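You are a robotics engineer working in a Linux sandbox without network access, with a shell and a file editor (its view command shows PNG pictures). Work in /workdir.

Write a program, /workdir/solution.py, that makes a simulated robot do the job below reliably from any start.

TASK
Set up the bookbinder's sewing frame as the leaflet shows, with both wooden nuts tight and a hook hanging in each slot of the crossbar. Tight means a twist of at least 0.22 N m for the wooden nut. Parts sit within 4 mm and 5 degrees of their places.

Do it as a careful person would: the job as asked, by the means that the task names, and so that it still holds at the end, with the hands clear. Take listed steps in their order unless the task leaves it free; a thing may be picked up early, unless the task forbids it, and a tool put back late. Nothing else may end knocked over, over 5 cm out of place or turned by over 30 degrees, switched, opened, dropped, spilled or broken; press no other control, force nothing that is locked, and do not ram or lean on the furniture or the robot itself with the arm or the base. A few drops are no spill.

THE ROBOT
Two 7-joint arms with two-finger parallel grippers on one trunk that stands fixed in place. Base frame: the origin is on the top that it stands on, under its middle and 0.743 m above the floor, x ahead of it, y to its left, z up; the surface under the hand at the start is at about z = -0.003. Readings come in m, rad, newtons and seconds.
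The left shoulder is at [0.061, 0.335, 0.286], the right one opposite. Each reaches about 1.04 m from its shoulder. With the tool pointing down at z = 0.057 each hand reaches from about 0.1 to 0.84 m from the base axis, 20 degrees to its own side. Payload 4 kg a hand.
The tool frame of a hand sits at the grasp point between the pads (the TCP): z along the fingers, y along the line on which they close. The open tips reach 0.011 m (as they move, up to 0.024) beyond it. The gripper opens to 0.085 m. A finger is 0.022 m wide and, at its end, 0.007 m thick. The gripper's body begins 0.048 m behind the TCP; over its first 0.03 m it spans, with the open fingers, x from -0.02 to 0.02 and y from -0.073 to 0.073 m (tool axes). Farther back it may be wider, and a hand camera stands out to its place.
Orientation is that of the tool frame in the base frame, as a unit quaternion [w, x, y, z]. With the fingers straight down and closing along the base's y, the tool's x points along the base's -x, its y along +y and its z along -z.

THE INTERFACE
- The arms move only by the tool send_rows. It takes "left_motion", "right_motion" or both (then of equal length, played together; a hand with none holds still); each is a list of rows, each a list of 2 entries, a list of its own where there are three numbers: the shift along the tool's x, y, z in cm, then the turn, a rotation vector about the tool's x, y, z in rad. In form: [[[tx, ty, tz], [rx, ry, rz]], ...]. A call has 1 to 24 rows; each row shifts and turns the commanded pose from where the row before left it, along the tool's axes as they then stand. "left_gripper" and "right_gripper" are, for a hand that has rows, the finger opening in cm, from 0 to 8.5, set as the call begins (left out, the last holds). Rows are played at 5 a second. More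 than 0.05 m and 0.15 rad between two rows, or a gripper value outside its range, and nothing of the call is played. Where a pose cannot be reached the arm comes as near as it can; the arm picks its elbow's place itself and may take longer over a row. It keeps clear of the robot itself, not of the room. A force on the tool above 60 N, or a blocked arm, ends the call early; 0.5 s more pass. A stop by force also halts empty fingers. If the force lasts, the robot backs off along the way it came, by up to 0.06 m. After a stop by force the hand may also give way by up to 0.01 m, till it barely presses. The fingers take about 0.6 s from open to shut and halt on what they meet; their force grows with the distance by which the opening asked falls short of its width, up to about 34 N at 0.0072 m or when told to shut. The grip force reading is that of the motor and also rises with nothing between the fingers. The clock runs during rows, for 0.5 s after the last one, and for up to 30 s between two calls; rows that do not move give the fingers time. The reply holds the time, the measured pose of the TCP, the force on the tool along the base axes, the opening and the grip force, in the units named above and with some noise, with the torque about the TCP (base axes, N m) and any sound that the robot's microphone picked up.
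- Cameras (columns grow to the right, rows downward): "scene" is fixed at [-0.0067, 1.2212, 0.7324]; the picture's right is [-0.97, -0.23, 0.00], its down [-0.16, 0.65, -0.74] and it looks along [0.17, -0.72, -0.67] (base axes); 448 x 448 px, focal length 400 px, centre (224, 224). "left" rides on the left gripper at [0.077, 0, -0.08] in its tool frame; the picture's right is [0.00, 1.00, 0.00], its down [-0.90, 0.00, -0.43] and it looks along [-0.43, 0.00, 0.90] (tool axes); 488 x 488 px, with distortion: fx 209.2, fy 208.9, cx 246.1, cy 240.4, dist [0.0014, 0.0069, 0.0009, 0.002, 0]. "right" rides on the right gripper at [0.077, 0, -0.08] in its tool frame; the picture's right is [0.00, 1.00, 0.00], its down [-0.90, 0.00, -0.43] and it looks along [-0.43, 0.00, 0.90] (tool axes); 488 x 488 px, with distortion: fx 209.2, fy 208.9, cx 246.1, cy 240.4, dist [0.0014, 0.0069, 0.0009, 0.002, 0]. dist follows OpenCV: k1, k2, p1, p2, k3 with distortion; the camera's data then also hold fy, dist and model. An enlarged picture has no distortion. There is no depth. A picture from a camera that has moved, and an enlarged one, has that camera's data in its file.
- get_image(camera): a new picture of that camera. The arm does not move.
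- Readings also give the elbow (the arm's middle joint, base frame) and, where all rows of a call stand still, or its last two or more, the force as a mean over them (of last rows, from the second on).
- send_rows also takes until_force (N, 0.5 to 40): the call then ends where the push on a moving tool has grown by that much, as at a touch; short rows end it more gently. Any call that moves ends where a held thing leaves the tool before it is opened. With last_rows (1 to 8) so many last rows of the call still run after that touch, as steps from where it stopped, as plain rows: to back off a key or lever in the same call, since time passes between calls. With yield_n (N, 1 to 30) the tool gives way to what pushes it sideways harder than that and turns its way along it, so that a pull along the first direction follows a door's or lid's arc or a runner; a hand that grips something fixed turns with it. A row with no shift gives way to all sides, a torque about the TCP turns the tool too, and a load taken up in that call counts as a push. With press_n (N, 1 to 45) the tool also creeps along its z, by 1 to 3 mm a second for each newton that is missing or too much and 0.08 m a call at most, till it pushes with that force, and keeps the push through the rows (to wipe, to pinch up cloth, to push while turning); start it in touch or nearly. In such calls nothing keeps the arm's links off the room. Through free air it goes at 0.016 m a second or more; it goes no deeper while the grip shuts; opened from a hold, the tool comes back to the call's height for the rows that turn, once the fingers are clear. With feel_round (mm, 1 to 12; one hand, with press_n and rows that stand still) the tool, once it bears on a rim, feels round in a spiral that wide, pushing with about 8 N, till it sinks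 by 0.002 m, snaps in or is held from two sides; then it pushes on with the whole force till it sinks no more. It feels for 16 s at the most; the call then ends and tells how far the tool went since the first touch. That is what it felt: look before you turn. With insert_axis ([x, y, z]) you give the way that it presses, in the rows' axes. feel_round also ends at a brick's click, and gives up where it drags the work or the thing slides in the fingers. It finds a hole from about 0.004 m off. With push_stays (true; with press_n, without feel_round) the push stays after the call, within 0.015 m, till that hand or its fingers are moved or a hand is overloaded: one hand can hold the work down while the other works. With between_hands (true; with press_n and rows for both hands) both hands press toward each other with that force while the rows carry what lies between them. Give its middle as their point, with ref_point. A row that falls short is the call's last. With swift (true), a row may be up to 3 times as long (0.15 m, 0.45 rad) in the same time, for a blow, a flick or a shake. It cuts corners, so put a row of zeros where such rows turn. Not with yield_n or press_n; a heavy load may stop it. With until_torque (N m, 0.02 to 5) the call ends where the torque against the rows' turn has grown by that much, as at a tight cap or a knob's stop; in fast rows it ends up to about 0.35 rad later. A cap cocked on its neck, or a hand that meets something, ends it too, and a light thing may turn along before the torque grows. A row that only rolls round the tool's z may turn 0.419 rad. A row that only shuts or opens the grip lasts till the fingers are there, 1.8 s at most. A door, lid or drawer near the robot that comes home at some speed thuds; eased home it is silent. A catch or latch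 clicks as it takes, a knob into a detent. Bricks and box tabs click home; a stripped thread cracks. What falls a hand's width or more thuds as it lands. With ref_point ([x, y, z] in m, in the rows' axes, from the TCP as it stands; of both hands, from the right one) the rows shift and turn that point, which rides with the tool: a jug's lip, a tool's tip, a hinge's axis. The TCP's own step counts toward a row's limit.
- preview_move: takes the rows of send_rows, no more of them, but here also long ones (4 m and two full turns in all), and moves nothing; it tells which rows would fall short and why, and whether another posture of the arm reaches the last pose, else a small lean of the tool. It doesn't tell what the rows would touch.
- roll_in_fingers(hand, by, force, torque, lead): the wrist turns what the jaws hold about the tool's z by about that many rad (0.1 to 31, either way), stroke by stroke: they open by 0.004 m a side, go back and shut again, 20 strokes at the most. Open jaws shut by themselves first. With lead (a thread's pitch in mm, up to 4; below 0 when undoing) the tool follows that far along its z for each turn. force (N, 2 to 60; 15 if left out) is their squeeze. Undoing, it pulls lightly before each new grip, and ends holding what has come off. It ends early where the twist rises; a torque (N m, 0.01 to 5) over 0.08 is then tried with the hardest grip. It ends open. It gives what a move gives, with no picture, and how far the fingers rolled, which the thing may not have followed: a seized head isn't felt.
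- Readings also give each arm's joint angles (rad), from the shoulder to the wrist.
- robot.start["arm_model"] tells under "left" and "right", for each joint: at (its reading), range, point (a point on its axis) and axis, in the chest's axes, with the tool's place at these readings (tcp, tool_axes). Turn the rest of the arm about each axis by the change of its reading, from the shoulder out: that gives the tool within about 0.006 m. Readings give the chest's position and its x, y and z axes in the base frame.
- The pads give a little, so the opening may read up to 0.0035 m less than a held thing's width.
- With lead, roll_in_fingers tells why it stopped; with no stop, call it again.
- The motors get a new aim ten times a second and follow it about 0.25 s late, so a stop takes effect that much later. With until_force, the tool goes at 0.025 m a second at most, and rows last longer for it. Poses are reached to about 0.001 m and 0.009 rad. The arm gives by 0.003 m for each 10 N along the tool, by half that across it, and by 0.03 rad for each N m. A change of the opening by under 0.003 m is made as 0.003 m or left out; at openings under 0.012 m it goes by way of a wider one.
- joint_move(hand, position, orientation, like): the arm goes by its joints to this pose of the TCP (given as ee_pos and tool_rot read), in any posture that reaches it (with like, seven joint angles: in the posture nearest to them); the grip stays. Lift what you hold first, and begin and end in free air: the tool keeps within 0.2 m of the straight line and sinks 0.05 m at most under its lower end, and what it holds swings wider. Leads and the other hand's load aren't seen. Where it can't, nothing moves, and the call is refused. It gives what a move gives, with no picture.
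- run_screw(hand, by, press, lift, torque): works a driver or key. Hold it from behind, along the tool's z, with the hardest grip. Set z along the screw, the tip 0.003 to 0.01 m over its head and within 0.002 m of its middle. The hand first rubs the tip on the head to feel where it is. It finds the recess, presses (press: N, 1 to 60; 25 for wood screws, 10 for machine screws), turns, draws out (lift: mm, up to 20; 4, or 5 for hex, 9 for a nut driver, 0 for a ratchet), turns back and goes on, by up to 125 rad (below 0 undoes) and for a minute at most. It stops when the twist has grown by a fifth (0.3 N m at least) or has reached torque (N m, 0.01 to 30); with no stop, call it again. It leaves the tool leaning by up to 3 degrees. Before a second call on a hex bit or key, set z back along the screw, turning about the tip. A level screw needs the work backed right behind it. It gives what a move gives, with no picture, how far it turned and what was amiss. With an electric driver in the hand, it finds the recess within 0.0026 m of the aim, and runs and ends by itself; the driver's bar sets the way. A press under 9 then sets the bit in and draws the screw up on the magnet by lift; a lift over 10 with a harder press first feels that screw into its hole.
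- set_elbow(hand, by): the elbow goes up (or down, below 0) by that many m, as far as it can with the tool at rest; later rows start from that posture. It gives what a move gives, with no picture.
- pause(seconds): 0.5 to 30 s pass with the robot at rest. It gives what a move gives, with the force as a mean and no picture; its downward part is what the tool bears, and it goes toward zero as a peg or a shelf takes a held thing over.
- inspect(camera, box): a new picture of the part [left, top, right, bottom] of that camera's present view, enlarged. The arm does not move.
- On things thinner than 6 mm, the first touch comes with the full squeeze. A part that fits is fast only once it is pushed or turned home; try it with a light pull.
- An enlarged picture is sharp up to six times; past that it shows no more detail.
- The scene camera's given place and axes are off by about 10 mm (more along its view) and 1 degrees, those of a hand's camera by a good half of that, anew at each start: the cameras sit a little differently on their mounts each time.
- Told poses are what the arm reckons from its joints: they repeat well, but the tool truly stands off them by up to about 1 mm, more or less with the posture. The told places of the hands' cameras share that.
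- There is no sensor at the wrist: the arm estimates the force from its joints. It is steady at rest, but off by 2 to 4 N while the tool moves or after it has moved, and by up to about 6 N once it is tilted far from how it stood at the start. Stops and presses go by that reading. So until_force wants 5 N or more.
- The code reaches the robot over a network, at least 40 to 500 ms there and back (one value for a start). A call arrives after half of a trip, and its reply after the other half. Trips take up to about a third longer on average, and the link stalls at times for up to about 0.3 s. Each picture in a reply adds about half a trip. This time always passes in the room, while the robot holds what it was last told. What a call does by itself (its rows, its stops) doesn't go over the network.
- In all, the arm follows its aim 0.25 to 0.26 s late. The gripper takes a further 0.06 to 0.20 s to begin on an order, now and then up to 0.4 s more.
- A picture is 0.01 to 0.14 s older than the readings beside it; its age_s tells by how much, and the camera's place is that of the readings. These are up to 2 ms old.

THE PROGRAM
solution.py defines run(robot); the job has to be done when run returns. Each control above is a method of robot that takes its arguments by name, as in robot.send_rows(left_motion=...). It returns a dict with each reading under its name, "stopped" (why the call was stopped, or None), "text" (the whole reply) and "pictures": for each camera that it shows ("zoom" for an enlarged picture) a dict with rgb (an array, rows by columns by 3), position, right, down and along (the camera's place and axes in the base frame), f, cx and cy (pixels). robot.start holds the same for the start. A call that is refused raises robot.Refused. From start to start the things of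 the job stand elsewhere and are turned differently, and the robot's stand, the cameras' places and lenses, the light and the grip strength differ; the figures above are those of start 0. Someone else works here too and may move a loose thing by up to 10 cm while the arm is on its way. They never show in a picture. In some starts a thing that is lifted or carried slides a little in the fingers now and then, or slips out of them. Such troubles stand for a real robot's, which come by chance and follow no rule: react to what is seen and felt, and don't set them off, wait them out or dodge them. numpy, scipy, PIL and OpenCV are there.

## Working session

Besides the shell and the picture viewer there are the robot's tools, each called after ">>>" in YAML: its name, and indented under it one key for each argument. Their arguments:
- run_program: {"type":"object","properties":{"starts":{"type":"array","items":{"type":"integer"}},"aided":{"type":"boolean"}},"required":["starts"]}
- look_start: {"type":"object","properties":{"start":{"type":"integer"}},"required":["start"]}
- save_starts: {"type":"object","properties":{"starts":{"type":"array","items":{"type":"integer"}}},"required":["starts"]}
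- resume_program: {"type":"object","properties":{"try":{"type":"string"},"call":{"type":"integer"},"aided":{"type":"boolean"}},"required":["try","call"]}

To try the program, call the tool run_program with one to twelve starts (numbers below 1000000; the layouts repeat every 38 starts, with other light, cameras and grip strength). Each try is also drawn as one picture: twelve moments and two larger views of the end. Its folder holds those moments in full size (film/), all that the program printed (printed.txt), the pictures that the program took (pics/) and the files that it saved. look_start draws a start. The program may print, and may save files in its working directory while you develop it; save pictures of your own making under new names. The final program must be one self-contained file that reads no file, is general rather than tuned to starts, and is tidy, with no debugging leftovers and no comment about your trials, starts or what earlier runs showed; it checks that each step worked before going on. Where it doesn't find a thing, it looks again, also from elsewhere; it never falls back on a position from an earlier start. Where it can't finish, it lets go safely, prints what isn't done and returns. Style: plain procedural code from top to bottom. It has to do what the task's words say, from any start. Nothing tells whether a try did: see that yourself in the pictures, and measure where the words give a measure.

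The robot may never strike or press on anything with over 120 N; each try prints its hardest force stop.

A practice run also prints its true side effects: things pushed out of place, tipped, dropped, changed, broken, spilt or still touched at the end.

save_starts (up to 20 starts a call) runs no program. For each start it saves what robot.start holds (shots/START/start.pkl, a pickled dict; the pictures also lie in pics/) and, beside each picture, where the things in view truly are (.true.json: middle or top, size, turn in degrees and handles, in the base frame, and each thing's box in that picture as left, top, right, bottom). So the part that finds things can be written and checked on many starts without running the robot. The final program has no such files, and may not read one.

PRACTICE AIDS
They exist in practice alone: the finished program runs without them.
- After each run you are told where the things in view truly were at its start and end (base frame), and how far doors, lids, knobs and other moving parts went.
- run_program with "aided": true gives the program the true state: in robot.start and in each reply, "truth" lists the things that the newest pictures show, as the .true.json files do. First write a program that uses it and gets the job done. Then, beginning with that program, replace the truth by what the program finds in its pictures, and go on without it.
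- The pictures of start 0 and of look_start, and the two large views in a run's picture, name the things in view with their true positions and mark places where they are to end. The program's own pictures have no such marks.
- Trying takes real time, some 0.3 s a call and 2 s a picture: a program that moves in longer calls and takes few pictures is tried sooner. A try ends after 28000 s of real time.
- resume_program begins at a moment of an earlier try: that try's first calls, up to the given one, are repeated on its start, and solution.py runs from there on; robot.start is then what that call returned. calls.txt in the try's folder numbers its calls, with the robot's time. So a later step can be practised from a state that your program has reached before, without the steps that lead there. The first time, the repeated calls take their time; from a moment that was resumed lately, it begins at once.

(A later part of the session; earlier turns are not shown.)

>>> run_program:
  starts: [210,211,212,213,214,215,216,217,218,219,220,221]

```text
start 210: the program ran to its end; ended at 1336 s after 841 calls; force stops 0; side effects: none; picture: runs/058_start210/film.png
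truly, at the start (base frame, m): sewing frame bed middle [0.332, 0.199, 0.01], turned 151.0 degrees; frame upright middle [0.488, 0.629, 0.094], turned 134.0 degrees; frame upright middle [0.338, 0.548, 0.094], turned 170.0 degrees; crossbar middle [0.468, 0.369, 0.003], turned -54.0 degrees; tape hook middle [0.232, -0.012, 0.047], turned -164.0 degrees; tape hook middle [0.182, -0.026, 0.047], turned -164.0 degrees; tape hook middle [0.132, -0.04, 0.047], turned -164.0 degrees; wooden nut middle [0.692, 0.228, 0.005], turned 108.0 degrees; wooden nut middle [0.663, 0.598, 0.005], turned 170.0 degrees; leaflet middle [0.572, -0.051, 0.132], turned -136.0 degrees; upright stand middle [0.649, 0.436, 0.009], turned 43.0 degrees; hook stand middle [0.182, -0.026, 0.03], turned -164.0 degrees
truly, at the end (base frame, m): sewing frame bed middle [0.332, 0.199, 0.01], turned 151.0 degrees; frame upright middle [0.197, 0.22, 0.102], turned 150.0 degrees; frame upright middle [0.421, 0.096, 0.102], turned 150.0 degrees; crossbar middle [0.309, 0.159, 0.178], turned -29.0 degrees; tape hook middle [0.258, 0.188, 0.169], turned 153.0 degrees; tape hook middle [0.309, 0.159, 0.169], turned 148.0 degrees; tape hook middle [0.361, 0.129, 0.169], turned 149.0 degrees; wooden nut middle [0.197, 0.22, 0.199], turned 46.0 degrees; wooden nut middle [0.421, 0.096, 0.199], turned 154.0 degrees

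start 211: the program ran to its end; ended at 2100 s after 1189 calls; force stops 0; side effects: none; picture: runs/058_start211/film.png
truly, at the start (base frame, m): sewing frame bed middle [0.24, 0.075, 0.011], turned -27.0 degrees; frame upright middle [0.423, 0.16, 0.1], turned 53.0 degrees; frame upright middle [0.466, 0.456, 0.1], turned 46.0 degrees; crossbar middle [0.43, 0.258, 0.004], turned -38.0 degrees; tape hook middle [0.093, -0.101, 0.051], turned -129.0 degrees; tape hook middle [0.059, -0.144, 0.051], turned -129.0 degrees; tape hook middle [0.024, -0.186, 0.051], turned -129.0 degrees; wooden nut middle [0.592, 0.254, 0.007], turned 85.0 degrees; wooden nut middle [0.389, 0.546, 0.007], turned -114.0 degrees; upright stand middle [0.506, 0.36, 0.029], turned -133.0 degrees; leaflet middle [0.551, -0.066, 0.124], turned -137.0 degrees
truly, at the end (base frame, m): sewing frame bed middle [0.24, 0.075, 0.011], turned -27.0 degrees; frame upright middle [0.382, 0.058, 0.108], turned 62.0 degrees; frame upright middle [0.143, 0.181, 0.108], turned -27.0 degrees; crossbar middle [0.263, 0.119, 0.187], turned -27.0 degrees; tape hook middle [0.262, 0.119, 0.178], turned -26.0 degrees; tape hook middle [0.207, 0.148, 0.178], turned -27.0 degrees; tape hook middle [0.319, 0.092, 0.178], turned -26.0 degrees; wooden nut middle [0.382, 0.058, 0.21], turned -84.0 degrees; wooden nut middle [0.143, 0.181, 0.21], turned 63.0 degrees; leaflet middle [0.551, -0.066, 0.124], turned -137.0 degrees
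Trouble: the upright slipped out of the fingers
Trouble: the crossbar slipped out of the fingers
Trouble: the crossbar slipped out of the fingers
Trouble: the nut slipped out of the fingers
Trouble: the nut slipped out of the fingers

start 212: the program ran to its end; ended at 1261 s after 794 calls; force stops 0; side effects: none; picture: runs/058_start212/film.png
truly, at the start (base frame, m): sewing frame bed middle [0.458, 0.401, 0.015], turned -26.0 degrees; frame upright middle [0.497, 0.676, 0.105], turned 151.0 degrees; frame upright middle [0.737, 0.566, 0.105], turned -94.0 degrees; crossbar middle [0.624, 0.497, 0.008], turned -43.0 degrees; tape hook middle [0.245, 0.205, 0.055], turned -118.0 degrees; tape hook middle [0.219, 0.157, 0.055], turned -118.0 degrees; tape hook middle [0.193, 0.108, 0.055], turned -118.0 degrees; wooden nut middle [0.475, 0.761, 0.011], turned 84.0 degrees; wooden nut middle [0.579, 0.731, 0.011], turned -5.0 degrees; hook stand middle [0.219, 0.157, 0.036], turned -118.0 degrees; letter o type middle [0.167, -0.031, 0.016], turned -130.0 degrees; letter a type middle [0.127, 0.003, 0.016], turned -130.0 degrees; letter p type middle [0.137, -0.067, 0.016], turned -130.0 degrees; upright stand middle [0.673, 0.618, 0.014], turned -130.0 degrees; letter e type middle [0.097, -0.033, 0.016], turned -130.0 degrees; letter r type middle [0.107, -0.102, 0.016], turned -130.0 degrees
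truly, at the end (base frame, m): sewing frame bed middle [0.458, 0.401, 0.015], turned -27.0 degrees; frame upright middle [0.359, 0.507, 0.113], turned 153.0 degrees; frame upright middle [0.602, 0.386, 0.113], turned -117.0 degrees; crossbar middle [0.481, 0.446, 0.193], turned -27.0 degrees; tape hook middle [0.482, 0.447, 0.184], turned -27.0 degrees; tape hook middle [0.539, 0.418, 0.184], turned -27.0 degrees; tape hook middle [0.425, 0.474, 0.184], turned -26.0 degrees; wooden nut middle [0.602, 0.386, 0.216], turned -32.0 degrees; wooden nut middle [0.359, 0.507, 0.216], turned -134.0 degrees

start 213: the program ran to its end; ended at 1354 s after 873 calls; force stops 0; side effects: none; picture: runs/058_start213/film.png
truly, at the start (base frame, m): sewing frame bed middle [0.444, 0.312, 0.01], turned -67.0 degrees; frame upright middle [0.48, 0.541, 0.095], turned 14.0 degrees; frame upright middle [0.591, 0.524, 0.095], turned -121.0 degrees; crossbar middle [0.655, 0.369, 0.003], turned -47.0 degrees; tape hook middle [0.237, 0.169, 0.048], turned -136.0 degrees; tape hook middle [0.199, 0.133, 0.048], turned -136.0 degrees; tape hook middle [0.161, 0.096, 0.048], turned -136.0 degrees; wooden nut middle [0.621, 0.62, 0.006], turned -162.0 degrees; wooden nut middle [0.727, 0.392, 0.006], turned -167.0 degrees; leaflet middle [0.608, -0.003, 0.117], turned -130.0 degrees; hook stand middle [0.199, 0.133, 0.03], turned -136.0 degrees; letter o type middle [0.167, -0.073, 0.012], turned -134.0 degrees; letter a type middle [0.128, -0.035, 0.012], turned -134.0 degrees; letter p type middle [0.133, -0.107, 0.012], turned -134.0 degrees; letter e type middle [0.095, -0.069, 0.012], turned -134.0 degrees; upright stand middle [0.717, 0.536, 0.009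], turned -134.0 degrees
truly, at the end (base frame, m): sewing frame bed middle [0.444, 0.312, 0.01], turned -67.0 degrees; frame upright middle [0.438, 0.449, 0.103], turned 22.0 degrees; frame upright middle [0.538, 0.212, 0.103], turned -158.0 degrees; crossbar middle [0.487, 0.331, 0.179], turned -67.0 degrees; tape hook middle [0.464, 0.386, 0.17], turned -68.0 degrees; tape hook middle [0.487, 0.331, 0.17], turned -67.0 degrees; tape hook middle [0.51, 0.276, 0.17], turned -66.0 degrees; wooden nut middle [0.538, 0.212, 0.201], turned 38.0 degrees; wooden nut middle [0.438, 0.449, 0.201], turned 14.0 degrees
Trouble: the nut is not between the fingers
Trouble: the nut is not where it was

start 214: the program ran to its end; ended at 1538 s after 772 calls; force stops 0; side effects: none; picture: runs/058_start214/film.png
truly, at the start (base frame, m): sewing frame bed middle [0.387, 0.381, 0.008], turned -19.0 degrees; frame upright middle [0.625, 0.729, 0.099], turned 115.0 degrees; frame upright middle [0.815, 0.609, 0.099], turned -87.0 degrees; crossbar middle [0.598, 0.483, 0.001], turned -42.0 degrees; tape hook middle [0.266, 0.156, 0.049], turned -110.0 degrees; tape hook middle [0.247, 0.103, 0.049], turned -110.0 degrees; tape hook middle [0.228, 0.05, 0.049], turned -110.0 degrees; wooden nut middle [0.418, 0.779, 0.004], turned 23.0 degrees; wooden nut middle [0.709, 0.514, 0.004], turned -4.0 degrees; upright stand middle [0.648, 0.599, 0.007], turned -129.0 degrees; leaflet middle [0.539, 0.079, 0.114], turned -129.0 degrees; hook stand middle [0.247, 0.103, 0.03], turned -110.0 degrees; letter o type middle [0.151, -0.063, 0.008], turned -129.0 degrees; letter a type middle [0.112, -0.031, 0.008], turned -129.0 degrees; letter p type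 middle [0.123, -0.097, 0.008], turned -129.0 degrees
truly, at the end (base frame, m): sewing frame bed middle [0.387, 0.381, 0.008], turned -19.0 degrees; frame upright middle [0.273, 0.474, 0.107], turned 70.0 degrees; frame upright middle [0.534, 0.384, 0.107], turned -109.0 degrees; crossbar middle [0.403, 0.428, 0.189], turned -19.0 degrees; tape hook middle [0.403, 0.428, 0.179], turned -18.0 degrees; tape hook middle [0.343, 0.449, 0.179], turned -20.0 degrees; tape hook middle [0.464, 0.408, 0.179], turned -17.0 degrees; wooden nut middle [0.273, 0.474, 0.212], turned 157.0 degrees; wooden nut middle [0.534, 0.384, 0.212], turned 121.0 degrees

start 215: the program ran to its end; ended at 1618 s after 898 calls; force stops 0; side effects: none; picture: runs/058_start215/film.png
truly, at the start (base frame, m): sewing frame bed middle [0.342, 0.255, 0.013], turned -155.0 degrees; frame upright middle [0.292, 0.707, 0.101], turned 107.0 degrees; frame upright middle [0.127, 0.682, 0.101], turned 101.0 degrees; crossbar middle [0.376, 0.489, 0.006], turned 2.0 degrees; tape hook middle [0.24, 0.008, 0.052], turned -109.0 degrees; tape hook middle [0.223, -0.043, 0.052], turned -109.0 degrees; tape hook middle [0.205, -0.094, 0.052], turned -109.0 degrees; wooden nut middle [0.128, 0.576, 0.009], turned -122.0 degrees; wooden nut middle [0.225, 0.643, 0.009], turned -176.0 degrees; leaflet middle [0.658, 0.255, 0.139], turned -94.0 degrees; hook stand middle [0.223, -0.043, 0.034], turned -109.0 degrees; letter o type middle [0.311, -0.195, 0.014], turned -95.0 degrees; letter a type middle [0.261, -0.191, 0.014], turned -95.0 degrees; letter p type middle [0.307, -0.239, 0.014], turned -95.0 degrees; upright stand middle [0.351, 0.63, 0.012], turned -95.0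 degrees
truly, at the end (base frame, m): sewing frame bed middle [0.342, 0.255, 0.013], turned -155.0 degrees; frame upright middle [0.242, 0.154, 0.109], turned 24.0 degrees; frame upright middle [0.483, 0.267, 0.109], turned 114.0 degrees; crossbar middle [0.363, 0.21, 0.188], turned 25.0 degrees; tape hook middle [0.364, 0.209, 0.178], turned -155.0 degrees; tape hook middle [0.419, 0.236, 0.178], turned -155.0 degrees; tape hook middle [0.306, 0.183, 0.178], turned -156.0 degrees; wooden nut middle [0.242, 0.154, 0.21], turned 89.0 degrees; wooden nut middle [0.483, 0.267, 0.21], turned 5.0 degrees; leaflet middle [0.565, -0.557, 0.139], turned -95.0 degrees

start 216: the program ran to its end; ended at 1469 s after 1101 calls; force stops 0; side effects: none; picture: runs/058_start216/film.png
truly, at the start (base frame, m): sewing frame bed middle [0.318, 0.217, 0.008], turned -4.0 degrees; frame upright middle [0.289, 0.368, 0.104], turned 148.0 degrees; frame upright middle [0.425, 0.356, 0.104], turned 109.0 degrees; crossbar middle [0.357, 0.443, 0.001], turned -9.0 degrees; tape hook middle [0.178, 0.012, 0.051], turned -118.0 degrees; tape hook middle [0.151, -0.04, 0.051], turned -118.0 degrees; tape hook middle [0.124, -0.092, 0.051], turned -118.0 degrees; wooden nut middle [0.185, 0.615, 0.004], turned -40.0 degrees; wooden nut middle [0.216, 0.538, 0.004], turned -83.0 degrees; upright stand middle [0.366, 0.579, 0.007], turned -94.0 degrees; hook stand middle [0.151, -0.04, 0.031], turned -118.0 degrees; leaflet middle [0.649, 0.178, 0.125], turned -87.0 degrees; book middle [0.675, 0.636, 0.028], turned -93.0 degrees; letter o type middle [0.344, -0.247, 0.007], turned -94.0 degrees; letter a type middle [0.294, -0.244, 0.007], turned -94.0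 degrees; book middle [0.675, 0.636, 0.003], turned -97.0 degrees
truly, at the end (base frame, m): sewing frame bed middle [0.318, 0.217, 0.008], turned -4.0 degrees; frame upright middle [0.178, 0.282, 0.112], turned 86.0 degrees; frame upright middle [0.465, 0.26, 0.112], turned 85.0 degrees; crossbar middle [0.322, 0.271, 0.198], turned -4.0 degrees; tape hook middle [0.178, 0.012, 0.051], turned -118.0 degrees; tape hook middle [0.151, -0.04, 0.051], turned -118.0 degrees; tape hook middle [0.124, -0.092, 0.051], turned -118.0 degrees; wooden nut middle [0.179, 0.281, 0.232], turned -143.0 degrees; leaflet middle [0.606, -0.603, 0.125], turned -94.0 degrees; letter t type middle [0.336, -0.381, 0.007], turned -94.0 degrees; letter y type middle [0.333, -0.425, 0.007], turned -94.0 degrees; letter r type middle [0.339, -0.336, 0.007], turned -94.0 degrees
o the nut
Trouble: the fingers met something on their way to the nut
Trouble: the fingers met something on their way to the nut
Trouble: the fingers met something on their way to the nut
Trouble: the fingers met something on their way to the nut
Trouble: the fingers met something on their way to the nut
Trouble: the fingers met something on their way to the nut
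Trouble: the fingers met something on their way to the nut
Trouble: the fingers met something on their way to the nut
Trouble: the fingers met something on their way to the nut
Trouble: the fingers met something on their way to the nut
Trouble: the fingers met something on their way to the nut
Trouble: the fingers met something on their way to the nut
Trouble: the fingers met something on their way to the nut
Trouble: the fingers met something on their way to the nut
Trouble: the fingers met something on their way to the nut
Trouble: the fingers met something on their way to the nut
Trouble: the fingers met something on their way to the nut
Trouble: the fingers met something on their way to the nut
Trouble: the fingers met something on their way to the nut
Trouble: the fingers met something on their way to the nut
Trouble: the fingers met something on their way to the nut
Trouble: the fingers met something on their way to the nut
Trouble: the fingers met something on their way to the nut
Trouble: the fingers met something on their way to the nut
Trouble: the fingers met something on their way to the nut
Trouble: the fingers met something on their way to the nut
Trouble: the fingers met something on their way to the nut
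Trouble: the fingers met something on their way to the nut
Trouble: the fingers met something on their way to the nut
Trouble: the fingers met something on their way to the nut
Trouble: the fingers met something on their way to the nut
Trouble: the fingers met something on their way to the nut
Trouble: the fingers met something on their way to the nut
Trouble: the fingers met something on their way to the nut
Trouble: the fingers met something on their way to the nut
Trouble: the fingers met something on their way to the nut
Trouble: the fingers met something on their way to the nut
Trouble: the fingers met something on their way to the nut
Trouble: the fingers met something on their way to the nut
Trouble: the fingers met something on their way to the nut
Trouble: the fingers met something on their way to the nut
Not done: 1 of 2 nut(s) not fitted
Not done: 3 of 3 hook(s) not fitted

start 217: the program ran to its end; ended at 6885 s after 2258 calls; force stops 0; side effects: none; picture: runs/058_start217/film.png
truly, at the start (base frame, m): sewing frame bed middle [0.32, -0.113, 0.014], turned 16.0 degrees; frame upright middle [0.351, 0.243, 0.102], turned 83.0 degrees; frame upright middle [0.071, 0.075, 0.102], turned -174.0 degrees; crossbar middle [0.305, 0.061, 0.007], turned -167.0 degrees; tape hook middle [0.371, -0.381, 0.053], turned -80.0 degrees; tape hook middle [0.381, -0.435, 0.053], turned -80.0 degrees; tape hook middle [0.39, -0.488, 0.053], turned -80.0 degrees; wooden nut middle [0.201, 0.183, 0.01], turned -160.0 degrees; wooden nut middle [0.119, 0.146, 0.01], turned -106.0 degrees; hook stand middle [0.381, -0.435, 0.035], turned -80.0 degrees; leaflet middle [0.634, -0.005, 0.124], turned -85.0 degrees; letter o type middle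 [0.414, -0.58, 0.014], turned -83.0 degrees; letter a type middle [0.365, -0.586, 0.014], turned -83.0 degrees; letter p type middle [0.419, -0.623, 0.014], turned -83.0 degrees; letter e type middle [0.371, -0.629, 0.014], turned -83.0 degrees; letter r type middle [0.425, -0.666, 0.014], turned -83.0 degrees
truly, at the end (base frame, m): sewing frame bed middle [0.32, -0.112, 0.014], turned 16.0 degrees; frame upright middle [0.179, -0.103, 0.11], turned 105.0 degrees; frame upright middle [0.434, -0.028, 0.11], turned -165.0 degrees; crossbar middle [0.306, -0.065, 0.189], turned -163.0 degrees; tape hook middle [0.421, -0.212, 0.004], turned -26.0 degrees; tape hook middle [0.248, -0.083, 0.179], turned 15.0 degrees; tape hook middle [0.366, -0.048, 0.179], turned 16.0 degrees; wooden nut middle [0.434, -0.028, 0.211], turned 88.0 degrees
Trouble: the nut is not between the fingers
Trouble: the nut is not where it was
Trouble: the nut slipped out of the fingers
Trouble: the hook slipped out of the fingers
Trouble: the fingers met something on their way to the hook
Trouble: the fingers met something on their way to the hook
Trouble: the fingers missed the hook
Trouble: the fingers missed the hook
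Trouble: the fingers missed the hook
Trouble: no hand gets at the hook
Trouble: no hand gets at the hook
Trouble: the fingers missed the hook
Trouble: no hand gets at the hook
Trouble: no hand gets at the hook
Trouble: the hook is not where it was
Trouble: one hook is not to be seen
Trouble: one hook is not to be seen
Trouble: one hook is not to be seen
Trouble: one hook is not to be seen
Trouble: one hook is not to be seen
Trouble: no hand gets at the hook
Trouble: the fingers missed the hook
Trouble: no hand gets at the hook
Trouble: one hook is not to be seen
Trouble: one hook is not to be seen
Trouble: one hook is not to be seen
Trouble: no hand gets at the hook
Not done: 1 of 3 hook(s) not fitted

start 218: the program ran to its end; ended at 1627 s after 930 calls; force stops 0; side effects: none; picture: runs/058_start218/film.png
truly, at the start (base frame, m): sewing frame bed middle [0.359, 0.261, 0.006], turned -42.0 degrees; frame upright middle [0.51, 0.689, 0.089], turned 17.0 degrees; frame upright middle [0.474, 0.592, 0.089], turned -179.0 degrees; crossbar middle [0.456, 0.417, 0.0], turned -33.0 degrees; tape hook middle [0.276, 0.087, 0.043], turned -112.0 degrees; tape hook middle [0.257, 0.04, 0.043], turned -112.0 degrees; tape hook middle [0.237, -0.008, 0.043], turned -112.0 degrees; wooden nut middle [0.579, 0.416, 0.002], turned 108.0 degrees; wooden nut middle [0.61, 0.765, 0.002], turned 50.0 degrees; hook stand middle [0.257, 0.04, 0.026], turned -112.0 degrees; upright stand middle [0.627, 0.542, 0.023], turned -130.0 degrees; leaflet middle [0.671, 0.114, 0.119], turned -134.0 degrees; letter p type middle [0.095, -0.148, 0.007], turned -130.0 degrees; letter e type middle [0.057, -0.116, 0.007], turned -130.0 degrees
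truly, at the end (base frame, m): sewing frame bed middle [0.359, 0.261, 0.006], turned -43.0 degrees; frame upright middle [0.484, 0.21, 0.097], turned 46.0 degrees; frame upright middle [0.297, 0.381, 0.097], turned 137.0 degrees; crossbar middle [0.39, 0.297, 0.172], turned -42.0 degrees; tape hook middle [0.39, 0.296, 0.163], turned -43.0 degrees; tape hook middle [0.434, 0.258, 0.163], turned -45.0 degrees; tape hook middle [0.347, 0.337, 0.163], turned -43.0 degrees; wooden nut middle [0.484, 0.21, 0.193], turned -44.0 degrees; wooden nut middle [0.297, 0.381, 0.193], turned -62.0 degrees
Trouble: the crossbar slipped out of the fingers
Trouble: the nut is not between the fingers
Trouble: the nut is not where it was

start 219: the program ran to its end; ended at 1528 s after 841 calls; force stops 0; side effects: none; picture: runs/058_start219/film.png
truly, at the start (base frame, m): sewing frame bed middle [0.276, 0.362, 0.009], turned -87.0 degrees; frame upright middle [0.436, 0.665, 0.1], turned 76.0 degrees; frame upright middle [0.027, 0.607, 0.1], turned 107.0 degrees; crossbar middle [0.278, 0.584, 0.002], turned 2.0 degrees; tape hook middle [0.188, 0.111, 0.05], turned -106.0 degrees; tape hook middle [0.172, 0.057, 0.05], turned -106.0 degrees; tape hook middle [0.157, 0.003, 0.05], turned -106.0 degrees; wooden nut middle [0.124, 0.411, 0.005], turned 70.0 degrees; wooden nut middle [0.124, 0.695, 0.005], turned 55.0 degrees; letter o type middle [0.334, -0.122, 0.009], turned -89.0 degrees; letter a type middle [0.284, -0.123, 0.009], turned -89.0 degrees; hook stand middle [0.172, 0.057, 0.031], turned -106.0 degrees; letter p type middle [0.335, -0.167, 0.009], turned -89.0 degrees; letter e type middle [0.285, -0.167, 0.009], turned -89.0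 degrees; leaflet middle [0.555, 0.295, 0.116], turned -104.0 degrees; letter r type middle [0.335, -0.211, 0.009], turned -89.0 degrees
truly, at the end (base frame, m): sewing frame bed middle [0.276, 0.362, 0.009], turned -87.0 degrees; frame upright middle [0.335, 0.228, 0.108], turned 93.0 degrees; frame upright middle [0.319, 0.503, 0.108], turned 92.0 degrees; crossbar middle [0.326, 0.365, 0.19], turned -87.0 degrees; tape hook middle [0.327, 0.365, 0.18], turned -86.0 degrees; tape hook middle [0.331, 0.301, 0.18], turned -86.0 degrees; tape hook middle [0.323, 0.429, 0.18], turned -86.0 degrees; wooden nut middle [0.319, 0.503, 0.213], turned -11.0 degrees; wooden nut middle [0.335, 0.228, 0.213], turned -70.0 degrees; letter y type middle [0.337, -0.3, 0.009], turned -89.0 degrees; letter t type middle [0.336, -0.255, 0.009], turned -89.0 degrees; letter l type middle [0.286, -0.3, 0.009], turned -89.0 degrees; letter h type middle [0.286, -0.256, 0.009], turned -89.0 degrees; letter r type middle [0.335, -0.211, 0.009], turned -89.0 degrees; letter g type middle [0.285, -0.212, 0.009], turned -89.0 degrees; type case middle [0.31, -0.211, -0.002], turned -89.0 degrees

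start 220: the program ran to its end; ended at 1580 s after 898 calls; force stops 0; side effects: none; picture: runs/058_start220/film.png
truly, at the start (base frame, m): sewing frame bed middle [0.447, 0.288, 0.007], turned -51.0 degrees; frame upright middle [0.425, 0.719, 0.092], turned -62.0 degrees; frame upright middle [0.568, 0.579, 0.092], turned -163.0 degrees; crossbar middle [0.789, 0.507, 0.001], turned -139.0 degrees; tape hook middle [0.159, 0.26, 0.045], turned -138.0 degrees; tape hook middle [0.121, 0.224, 0.045], turned -138.0 degrees; tape hook middle [0.082, 0.189, 0.045], turned -138.0 degrees; wooden nut middle [0.514, 0.64, 0.003], turned 22.0 degrees; wooden nut middle [0.509, 0.474, 0.003], turned 0.0 degrees; leaflet middle [0.681, 0.074, 0.128], turned -137.0 degrees; letter o type middle [0.153, -0.074, 0.008], turned -131.0 degrees; letter a type middle [0.116, -0.042, 0.008], turned -131.0 degrees; hook stand middle [0.121, 0.224, 0.027], turned -138.0 degrees; type case middle [0.077, -0.123, -0.003], turned -131.0 degrees
truly, at the end (base frame, m): sewing frame bed middle [0.447, 0.288, 0.007], turned -51.0 degrees; frame upright middle [0.403, 0.418, 0.1], turned -52.0 degrees; frame upright middle [0.565, 0.219, 0.1], turned 128.0 degrees; crossbar middle [0.484, 0.319, 0.176], turned -51.0 degrees; tape hook middle [0.447, 0.366, 0.167], turned -52.0 degrees; tape hook middle [0.523, 0.273, 0.167], turned -53.0 degrees; tape hook middle [0.485, 0.319, 0.167], turned -51.0 degrees; wooden nut middle [0.403, 0.418, 0.197], turned 86.0 degrees; wooden nut middle [0.565, 0.219, 0.197], turned -20.0 degrees
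Trouble: the nut is not between the fingers
Trouble: the nut is not where it was

start 221: the program ran to its end; ended at 1262 s after 792 calls; force stops 0; side effects: none; picture: runs/058_start221/film.png
truly, at the start (base frame, m): sewing frame bed middle [0.367, 0.326, 0.006], turned 7.0 degrees; frame upright middle [0.093, 0.649, 0.089], turned -29.0 degrees; frame upright middle [0.269, 0.646, 0.089], turned -168.0 degrees; crossbar middle [0.144, 0.525, 0.0], turned 174.0 degrees; tape hook middle [0.164, 0.127, 0.043], turned -83.0 degrees; tape hook middle [0.17, 0.077, 0.043], turned -83.0 degrees; tape hook middle [0.177, 0.027, 0.043], turned -83.0 degrees; wooden nut middle [0.187, 0.628, 0.002], turned -139.0 degrees; wooden nut middle [0.226, 0.811, 0.002], turned 13.0 degrees; letter o type middle [0.346, -0.1, 0.009], turned -92.0 degrees; letter a type middle [0.293, -0.098, 0.009], turned -92.0 degrees; letter p type middle [0.344, -0.147, 0.009], turned -92.0 degrees; letter e type middle [0.291, -0.144, 0.009], turned -92.0 degrees; hook stand middle [0.17, 0.077, 0.026], turned -83.0 degrees; letter r type middle [0.342, -0.193, 0.009], turned -92.0 degrees; letter g type middle [0.289, -0.191, 0.009], turned -92.0 degrees
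truly, at the end (base frame, m): sewing frame bed middle [0.367, 0.326, 0.006], turned 7.0 degrees; frame upright middle [0.238, 0.357, 0.096], turned -84.0 degrees; frame upright middle [0.485, 0.387, 0.096], turned -174.0 degrees; crossbar middle [0.362, 0.371, 0.17], turned -173.0 degrees; tape hook middle [0.42, 0.378, 0.161], turned 7.0 degrees; tape hook middle [0.306, 0.365, 0.161], turned 7.0 degrees; tape hook middle [0.363, 0.371, 0.161], turned 7.0 degrees; wooden nut middle [0.238, 0.357, 0.191], turned -50.0 degrees; wooden nut middle [0.485, 0.387, 0.191], turned 49.0 degrees; letter y type middle [0.338, -0.286, 0.009], turned -92.0 degrees; letter l type middle [0.285, -0.284, 0.009], turned -92.0 degrees; leaflet middle [0.614, -0.455, 0.133], turned -92.0 degrees; steel chase middle [0.3, -0.442, -0.001], turned -92.0 degrees; letter t type middle [0.34, -0.24, 0.009], turned -92.0 degrees; letter h type middle [0.287, -0.238, 0.009], turned -92.0 degrees
```

View /workdir/runs/058_start216/film.png

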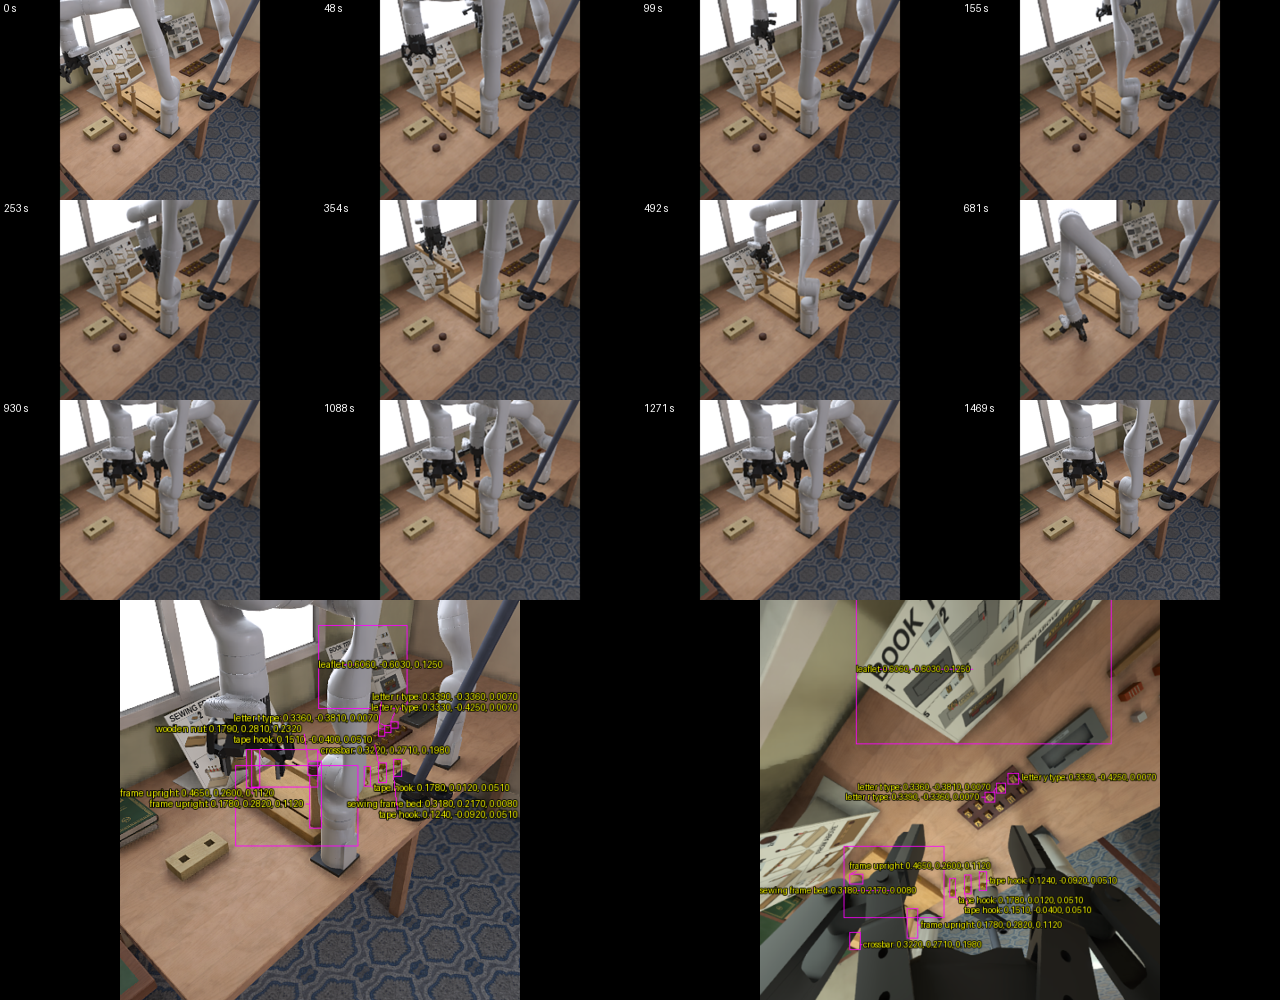

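```bash
cd /workdir; head -12 runs/058_start216/printed.txt; ls runs/058_start216 runs/058_start216/film; ls runs/058_start216/pics | wc -l; ls runs/058_start216/pics | tail -12; cat dev/wrap.py; cat dev/sol_wrap.py dev/res.sh dev/lg.sh
```

```text
Trouble: the fingers met something on their way to the nut
Trouble: the fingers met something on their way to the nut
Trouble: the fingers met something on their way to the nut
Trouble: the fingers met something on their way to the nut
Trouble: the fingers met something on their way to the nut
Trouble: the fingers met something on their way to the nut
Trouble: the fingers met something on their way to the nut
Trouble: the fingers met something on their way to the nut
Trouble: the fingers met something on their way to the nut
Trouble: the fingers met something on their way to the nut
Trouble: the fingers met something on their way to the nut
Trouble: the fingers met something on their way to the nut
runs/058_start216:
calls.txt
film
film.png
pics
printed.txt
solution.py

runs/058_start216/film:
00_0s.png
01_48s.png
02_99s.png
03_155s.png
04_253s.png
05_354s.png
06_492s.png
07_681s.png
08_930s.png
09_1088s.png
10_1271s.png
11_1469s.png
630
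982_right.json
982_right.png
983_zoom.json
983_zoom.png
994_right.json
994_right.png
995_zoom.json
995_zoom.png
998_right.json
998_right.png
999_zoom.json
999_zoom.png
"""Development wrapper: runs dev/main.py, logs against the truth and saves what the fits saw."""
import sys,pickle,time,traceback,copy,os
import numpy as np
np.set_printoptions(precision=1,suppress=True,linewidth=200,legacy='1.25')
NAME={'bed':'sewing frame bed','upright':'frame upright','crossbar':'crossbar','nut':'wooden nut','hook':'tape hook'}
CENTRE={'bed':(0,-.049,-.017),'upright':(0,0,.1065),'crossbar':(0,0,.01),'nut':(0,0,.0125),'hook':(0,0,-.0193)}
STRIP=False
DROP={}
SEATDROP={}
ASIDE=0.
def go(robot,M,max_trouble=99,body=None):
    j=M.job; log=open('log.txt','w'); truth={'now':[],'all':[]}; recs=[]; t0=time.time()
    def L(*a): print('%6.1f'%j.reading.get('time',0),*a,file=log,flush=True)
    class Spy:
        start=robot.start; Refused=robot.Refused
        def __getattr__(s,name):
            f=getattr(robot,name)
            def g(**kw):
                if 'until_torque' in kw and max(j.reading[h+'_finger_force'] for h in M.SIDE)>41 and STRIP: kw['until_torque']=3
                try: r=f(**kw)
                except robot.Refused as e:
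                    h=kw.get('hand'); L('REFUSED',name,e,h and j.reading[h+'_joint angles'],np.round(kw.get('like',0),2).tolist()); raise
                if r.get('truth'):
                    truth['last']=r['truth']
                    for k,q in enumerate(M.parts_of('nut')):
                        near=[t for n in('wooden nut','frame upright') for t in r['truth'] if q.seat and t['name']==n and np.hypot(*(q.pose[:2,3]-t['centre'][:2]))<.01]
                        if len(near)==2 and truth.get(k)!=near[0]['yaw']: truth[k]=near[0]['yaw']; L('NUT',k,int(near[0]['yaw']),int(near[1]['yaw']),near[0]['centre'][2])
                if r.get('truth') and r.get('pictures'):
                    truth['now']=list(r['truth'])+(truth['now'] if name=='inspect' else [])
                    for t in r['truth']:
                        if not any(t['name']==u['name'] and np.allclose(t['centre'],u['centre'],atol=.003) for u in truth['all']): truth['all'].append(t)
                if name in('send_rows','joint_move','roll_in_fingers'):
                    h=kw.get('hand') or ('left' if 'left_motion' in kw else 'right')
                    extra=[l[:170] for l in r['text'].split('\n') if l and not l.startswith(('left_','right_','chest','time','left joints','right joints','stopped'))]
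                    opts={k:v for k,v in kw.items() if k not in(h+'_motion','hand','position','orientation','like')}
                    if r['stopped'] or extra or opts: print('%6.1f'%r['time'],'  ',name[:5],h[0],opts,'p',r[h+'_ee_pos'],'F',r[h+'_force'],'M',r[h+'_moment'],'w',r[h+'_grip_width'],(r['stopped'] or '').replace('the force on the tool changed by as much as was asked','force')[:200],extra or '',file=log,flush=True)
                return r
            return g
    np_=M.new_picture
    def new_picture(hand,data):
        p=np_(hand,data); p.data=dict(data,rgb=np.asarray(data['rgb'],np.uint8)); p.reading={k:v for k,v in j.reading.items() if k not in('pictures','text','truth')}; return p
    M.new_picture=new_picture
    def err(part):
        c=M.apply(part.pose,np.array([CENTRE[part.kind]])*j.scale)[0]; ts=[t for t in truth['now'] if t['name']==NAME[part.kind]] or [t for t in truth['all'] if t['name']==NAME[part.kind]]
        if not ts: return 'at %s'%(c*1000)
        t=min(ts,key=lambda t:np.linalg.norm(c-t['centre'])); sym={'upright':90,'nut':1,'hook':360 if part.pose[2,3]>.15 else 180}.get(part.kind,180); yaw=np.degrees(np.arctan2(part.pose[1,0],part.pose[0,0]))
        return 'at %s err %s yaw %.1f tilt %.1f/%s'%((c*1000).round(),(c-t['centre'])*1000,(yaw-t['yaw']+sym/2)%sym-sym/2,np.degrees(np.arccos(np.clip(part.pose[2,2],-1,1))),t['tilt'])
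    def record(tag,part,before,pictures,support):
        L(tag,part.kind,'sup %.2f'%support,'moved',(part.pose-before)[:3,3]*1000,err(part))
        recs.append(1); pickle.dump([dict(tag=tag,kind=part.kind,before=before,after=part.pose,support=support,pictures=[(p.hand,p.data,p.reading) for p in pictures],truth=truth['now'],scale=j.scale,table=j.table,mount=dict(j.mount),others=[(q.kind,q.pose) for q in j.parts if q is not part],held={h:(q.kind,q.in_hand,q.pose) for h,q in j.held.items() if q and q is not part})],open('fits%03d.pkl'%len(recs),'wb'))
    me=M.measure
    def measure(part,poses,pictures,*a,**k):
        b=poses[0]; s=me(part,poses,pictures,*a,**k); record({'measure_held':'held','measure_base':'base'}.get(sys._getframe(1).f_code.co_name,'rest'),part,b,pictures,s); return s
    M.measure=measure
    ts=M.take_stock; su=M.suspects; surveys=[]
    def snapshot():
        snap=dict(raw=[(p.hand,p.data,p.reading) for p in j.pictures],depths=[p.depth for p in j.pictures],votes=list(j.votes),cloud=j.cloud,mount=dict(j.mount),known_free=j.known_free,reading=j.pictures[-1].reading if j.pictures else None,truth=list(truth['all']),scale=j.scale,table=j.table,parts=[(q.kind,q.pose) for q in j.parts])
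        pickle.dump(snap,open('survey%s.pkl'%(len(surveys) or ''),'wb')); surveys.append(1); truth['now']=[]
    def take_stock():
        snapshot(); ts(); L('stock scale %.4f table %.1f'%(j.scale,j.table*1000),'bed',err(j.bed))
        for p in j.parts: L('  found',p.kind,err(p))
    def suspects(kind):
        snapshot(); r=su(kind)
        for p,poses in [e for e in r if M.is_wanted(e[0])][:3]: L('  suspect',len(surveys)-1,kind,len(poses),err(p))
        return r
    M.take_stock=take_stock; M.suspects=suspects
    sv=M.survey
    def survey(*a): truth['all'].clear(); sv(*a)
    M.survey=survey; states=[]
    def state():
        pickle.dump({k:v for k,v in vars(j).items() if k not in('robot','pictures','first_pictures','reading')}|dict(reading={k:v for k,v in j.reading.items() if k!='pictures'}),open('state%d.pkl'%len(states),'wb')); states.append(1); return len(states)-1
    def traced(name,show=lambda r:''):
        f=getattr(M,name)
        def g(*a,**k):
            name in('lower','let_nut_go','plan_turning','greatest_twist') or L('>',name,*[x if isinstance(x,str) else getattr(x,'kind','') for x in a])
            try: r=f(*a,**k)
            except M.Trouble as e: L('!!',name,e,'state',state()); raise
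            if show(r): L('<',name,show(r))
            return r
        setattr(M,name,g)
    for n in('survey','put_down','tighten','seek','set_aside','spare_seat','look_at','set_true','reach_for','drag_out'): traced(n)
    M.FINISH.update(nut=M.tighten,hook=M.set_true); mb=M.measure_bow
    def measure_bow(part,pictures):
        b=part.pose; mb(part,pictures)
        if part.seat and pictures: record('side',part,b,pictures,1)
    M.measure_bow=measure_bow
    traced('pick_up',lambda h:'%s tilt %.0f'%(h,np.degrees(M.tilt_of(j.aim[h])))); traced('lower',lambda r:'short %.1f'%(r*1000))
    traced('plan_turning',lambda r:'%s tilt %.0f n %d'%(r[0],np.degrees(M.tilt_of(r[1][0])),len(r[1])))
    traced('plan_drag',lambda r:'%.1f %s tilt %.0f way %s'%(r[0],r[1],np.degrees(M.tilt_of(r[2])),r[3][:2,3]*1000))
    traced('let_nut_go',lambda r:'%.2f'%r); traced('greatest_twist',lambda r:'%.2f'%r)
    sw=M.swing; rnd=np.random.default_rng(int(1e4*robot.start['left_ee_pos'][0])+len(DROP))
    def swing(hand,*a):
        sw(hand,*a); p=j.held[hand]
        if p and DROP.get(p.kind,0)>0 and rnd.random()<.4:
            DROP[p.kind]-=1; L('TEST DROP',p.kind,p.pose[:3,3]*1000); j.robot.send_rows(**{hand+'_motion':[M.STILL],hand+'_gripper':8.5}); M.set_grip(hand,0)
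    M.swing=swing
    lo=M.lower
    def lower(hand,seat,goal):
        p=j.held[hand]
        if seat.base and SEATDROP.get(p.kind,0)>0:
            SEATDROP[p.kind]-=1; M.slide(hand,M.shift(*rnd.uniform(-ASIDE,ASIDE,2),seat.entry+rnd.uniform(.02,.05))@goal@np.linalg.inv(p.in_hand),.015)
            L('TEST DROP',p.kind,p.pose[:3,3]*1000); j.robot.send_rows(**{hand+'_motion':[M.STILL],hand+'_gripper':8.5}); M.lose(p); raise M.Trouble('test drop of the '+p.kind)
        return lo(hand,seat,goal)
    M.lower=lower
    bo=M.back_off; count=[]
    def back_off(*a):
        count.append(1)
        if len(count)>max_trouble: raise KeyboardInterrupt
        return bo(*a)
    M.back_off=back_off
    try: body(Spy(),L,truth,recs,record) if body else M.run(Spy())
    except KeyboardInterrupt: print('stopped by the wrapper')
    except Exception: traceback.print_exc(file=log); print(traceback.format_exc()[-400:])
    if truth['now']: import fin; L('FINAL',fin.report(truth['now']))
    state(); L('end; real %.0f s, cpu %.0f s, %d MB'%(time.time()-t0,time.process_time(),__import__('resource').getrusage(0).ru_maxrss/1024))
import sys; sys.path.insert(0,'/workdir/dev')
import main as M, wrap
def run(robot): wrap.go(robot,M,max_trouble=10)
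#!/bin/bash
# res.sh RUN STATE : writes a resuming solution.py and prints the call to resume from
t=$(grep -E "state $2\$" /workdir/runs/$1/log.txt | awk '{print $1}')
awk -v t=$t '$2<=t+1.0' /workdir/runs/$1/calls.txt | tail -4; echo "state at $t"
cat > /workdir/solution.py <<F
import sys; sys.path.insert(0,'/workdir/dev')
import main as M, wrap, resume
def run(robot):
    def body(spy,*a):
        resume.restore(M,spy,'$1',$2); resume.carry_on(M)
    wrap.go(robot,M,max_trouble=${3:-8},body=body)
F
#!/bin/bash
# lg.sh run from to [all]
awk -v a=$2 -v b=$3 '$1>=a && $1<=b' /workdir/runs/$1/log.txt | { [ -n "$4" ] && cat || grep -v "send_"; } | sed -E "s/ moved \[[^]]*\]//; s/stopped in row ([0-9]+) \([a-z ]*\)/stop \1/; s/; the commanded pose.*//; s/([0-9]\.[0-9]{4})[0-9]+/\1/g; s/  +/ /g" | cut -c1-170
```

```bash
cd /workdir; awk '$2>=740 && $2<=960' runs/058_start216/calls.txt | cut -c1-220 | head -150
```

```text
468 742.0 s send_rows
469 743.4 s send_rows
470 744.2 s send_rows
471 745.8 s send_rows
472 747.0 s send_rows
473 749.7 s joint_move
474 750.8 s pause
475 750.9 s get_image
476 751.1 s inspect
477 752.3 s send_rows
478 753.4 s pause
479 753.5 s get_image
480 753.6 s inspect
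481 755.2 s joint_move
482 756.2 s send_rows
483 759.6 s send_rows
484 760.4 s send_rows
485 761.2 s send_rows
486 762.8 s send_rows
487 764.0 s send_rows
488 766.6 s joint_move
489 767.8 s pause
490 767.9 s get_image
491 768.0 s inspect
492 769.3 s send_rows
493 770.4 s pause
494 770.5 s get_image
495 770.6 s inspect
496 772.2 s joint_move
497 773.4 s send_rows
498 776.8 s send_rows
499 777.6 s send_rows
500 778.4 s send_rows
501 780.0 s send_rows
502 781.2 s send_rows
503 783.9 s joint_move
504 785.0 s pause
505 785.0 s get_image
506 785.2 s inspect
507 786.5 s send_rows
508 787.5 s pause
509 787.6 s get_image
510 787.8 s inspect
511 789.3 s joint_move
512 790.5 s send_rows
513 793.9 s send_rows
514 794.7 s send_rows
515 795.5 s send_rows
516 797.1 s send_rows
517 798.3 s send_rows
518 801.0 s joint_move
519 802.0 s pause
520 802.1 s get_image
521 802.3 s inspect
522 803.5 s send_rows
523 804.6 s pause
524 804.7 s get_image
525 804.9 s inspect
526 806.4 s joint_move
527 807.4 s send_rows
528 810.6 s send_rows
529 811.4 s send_rows
530 812.2 s send_rows
531 813.8 s send_rows
532 814.8 s send_rows
533 817.5 s joint_move
534 818.6 s pause
535 818.7 s get_image
536 818.8 s inspect
537 820.0 s send_rows
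538 821.1 s pause
539 821.2 s get_image
540 821.4 s inspect
541 822.9 s joint_move
542 824.1 s send_rows
543 827.5 s send_rows
544 828.3 s send_rows
545 829.1 s send_rows
546 830.7 s send_rows
547 831.9 s send_rows
548 834.5 s joint_move
549 835.6 s pause
550 835.7 s get_image
551 835.9 s inspect
552 837.1 s send_rows
553 838.2 s pause
554 838.3 s get_image
555 838.5 s inspect
556 840.0 s joint_move
557 841.1 s send_rows
558 844.4 s send_rows
559 845.2 s send_rows
560 846.0 s send_rows
561 847.5 s send_rows
562 848.7 s send_rows
563 851.4 s joint_move
564 852.5 s pause
565 852.6 s get_image
566 852.7 s inspect
567 854.0 s send_rows
568 855.1 s pause
569 855.2 s get_image
570 855.3 s inspect
571 856.9 s joint_move
572 858.1 s send_rows
573 861.5 s send_rows
574 862.2 s send_rows
575 863.0 s send_rows
576 864.6 s send_rows
577 865.8 s send_rows
578 868.5 s joint_move
579 869.6 s pause
580 869.8 s get_image
581 869.9 s inspect
582 871.2 s send_rows
583 872.2 s pause
584 872.3 s get_image
585 872.5 s inspect
586 874.1 s joint_move
587 875.3 s send_rows
588 878.7 s send_rows
589 879.5 s send_rows
590 880.2 s send_rows
591 882.0 s send_rows
592 883.2 s send_rows
593 885.9 s joint_move
594 887.0 s pause
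595 887.1 s get_image
596 887.2 s inspect
597 888.5 s send_rows
598 889.6 s pause
599 889.7 s get_image
600 889.8 s inspect
601 891.4 s joint_move
602 892.4 s send_rows
603 895.8 s send_rows
604 896.6 s send_rows
605 897.4 s send_rows
606 899.0 s send_rows
607 900.2 s send_rows
608 902.9 s joint_move
609 904.0 s pause
610 904.0 s get_image
611 904.2 s inspect
612 905.4 s send_rows
613 906.5 s pause
614 906.6 s get_image
615 906.8 s inspect
616 908.4 s joint_move
617 909.5 s send_rows
```

View /workdir/runs/058_start216/film/09_1088s.png

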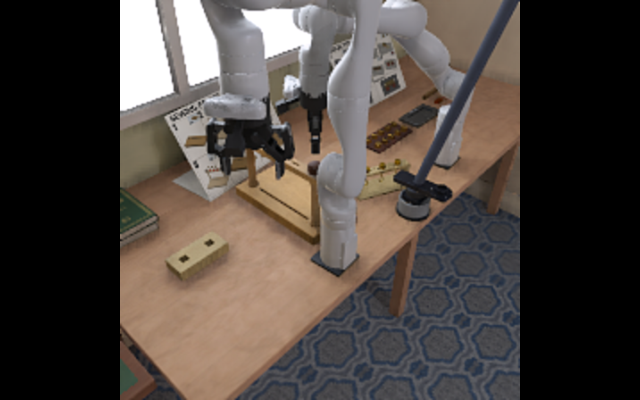

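```bash
cd /workdir; cp solution.py dev/good_058.py; cat > solution.py <<'EOF'
def run(robot):
    print(robot.start['text'])
    print('STOPPED', robot.start['stopped'])
    r = robot.preview_move(right_motion=[[[0,0,0.5],[0,0,0]]]*12)
    print(r['text'])
EOF
```

```text
(no output)
```

>>> resume_program:
  try: "058_start216"
  call: 483

```text
start 216: the program ran to its end; ended at 760 s after 1 calls; force stops 0; side effects: none; picture: runs/059_start216/film.png
truly, at the start (base frame, m): sewing frame bed middle [0.318, 0.217, 0.008], turned -4.0 degrees; frame upright middle [0.289, 0.368, 0.104], turned 148.0 degrees; frame upright middle [0.425, 0.356, 0.104], turned 109.0 degrees; crossbar middle [0.357, 0.443, 0.001], turned -9.0 degrees; tape hook middle [0.178, 0.012, 0.051], turned -118.0 degrees; tape hook middle [0.151, -0.04, 0.051], turned -118.0 degrees; tape hook middle [0.124, -0.092, 0.051], turned -118.0 degrees; wooden nut middle [0.185, 0.615, 0.004], turned -40.0 degrees; wooden nut middle [0.216, 0.538, 0.004], turned -83.0 degrees; upright stand middle [0.366, 0.579, 0.007], turned -94.0 degrees; hook stand middle [0.151, -0.04, 0.031], turned -118.0 degrees; leaflet middle [0.649, 0.178, 0.125], turned -87.0 degrees; book middle [0.675, 0.636, 0.028], turned -93.0 degrees; letter o type middle [0.344, -0.247, 0.007], turned -94.0 degrees; letter a type middle [0.294, -0.244, 0.007], turned -94.0 degrees; book middle [0.675, 0.636, 0.003], turned -97.0 degrees
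truly, at the end (base frame, m): sewing frame bed middle [0.318, 0.217, 0.008], turned -4.0 degrees; frame upright middle [0.178, 0.282, 0.112], turned 86.0 degrees; frame upright middle [0.465, 0.26, 0.112], turned 85.0 degrees; crossbar middle [0.322, 0.271, 0.198], turned -4.0 degrees; tape hook middle [0.178, 0.012, 0.051], turned -118.0 degrees; tape hook middle [0.151, -0.04, 0.051], turned -118.0 degrees; tape hook middle [0.124, -0.092, 0.051], turned -118.0 degrees; wooden nut middle [0.466, 0.26, 0.222], turned -153.0 degrees; wooden nut middle [0.179, 0.281, 0.232], turned -143.0 degrees; hook stand middle [0.151, -0.04, 0.031], turned -118.0 degrees; upright stand middle [0.366, 0.579, 0.007], turned -94.0 degrees
time: 759.6
left_ee_pos: [0.0361, 0.6289, 0.4703]
left_tool_rot: [0.001, 0.483, 0.875, 0.002]
left_force: [0.4, 0.1, -1.3]
left_moment: [-0.01, 0.22, -0.01]
left_grip_width: 0.0853
left_finger_force: 0.0
left_joint angles: [-1.506, -0.019, 0.15, 1.354, -0.002, 1.805, -0.478]
left_elbow: [0.054, 0.323, 0.707]
right_ee_pos: [0.1781, 0.2808, 0.2465]
right_tool_rot: [0.001, 0.938, 0.347, -0.001]
right_force: [0.8, -0.2, 1.5]
right_moment: [0.0, 0.14, 0.07]
right_grip_width: 0.0592
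right_finger_force: 0.1
right_joint angles: [1.372, 0.826, -0.014, 0.796, 0.01, 1.524, -0.674]
right_elbow: [0.1259, -0.0279, 0.572]
right hand out of reach, approached as far as the arm can: row 14 (row 14: the arm would meet the other arm; short by 0.005 m and 0.0 rad)
right joints allow a turn about the tool's z of: [2.269, 0.0]
chest position: [-0.0, -0.0001, 0.2857]
chest axes: [[1.0, 0.0, 0.0], [0.0, 1.0, 0.0], [0.0, 0.0, 1.0]]
STOPPED None
right hand would fall short: row 1, 2, 3, 4, 5, 6, 7, 8, 9, 10, 11, 12 (row 1: the arm would meet the other arm; short by 0.005 m and 0.0 rad; another posture of the arm reaches the last pose)
```

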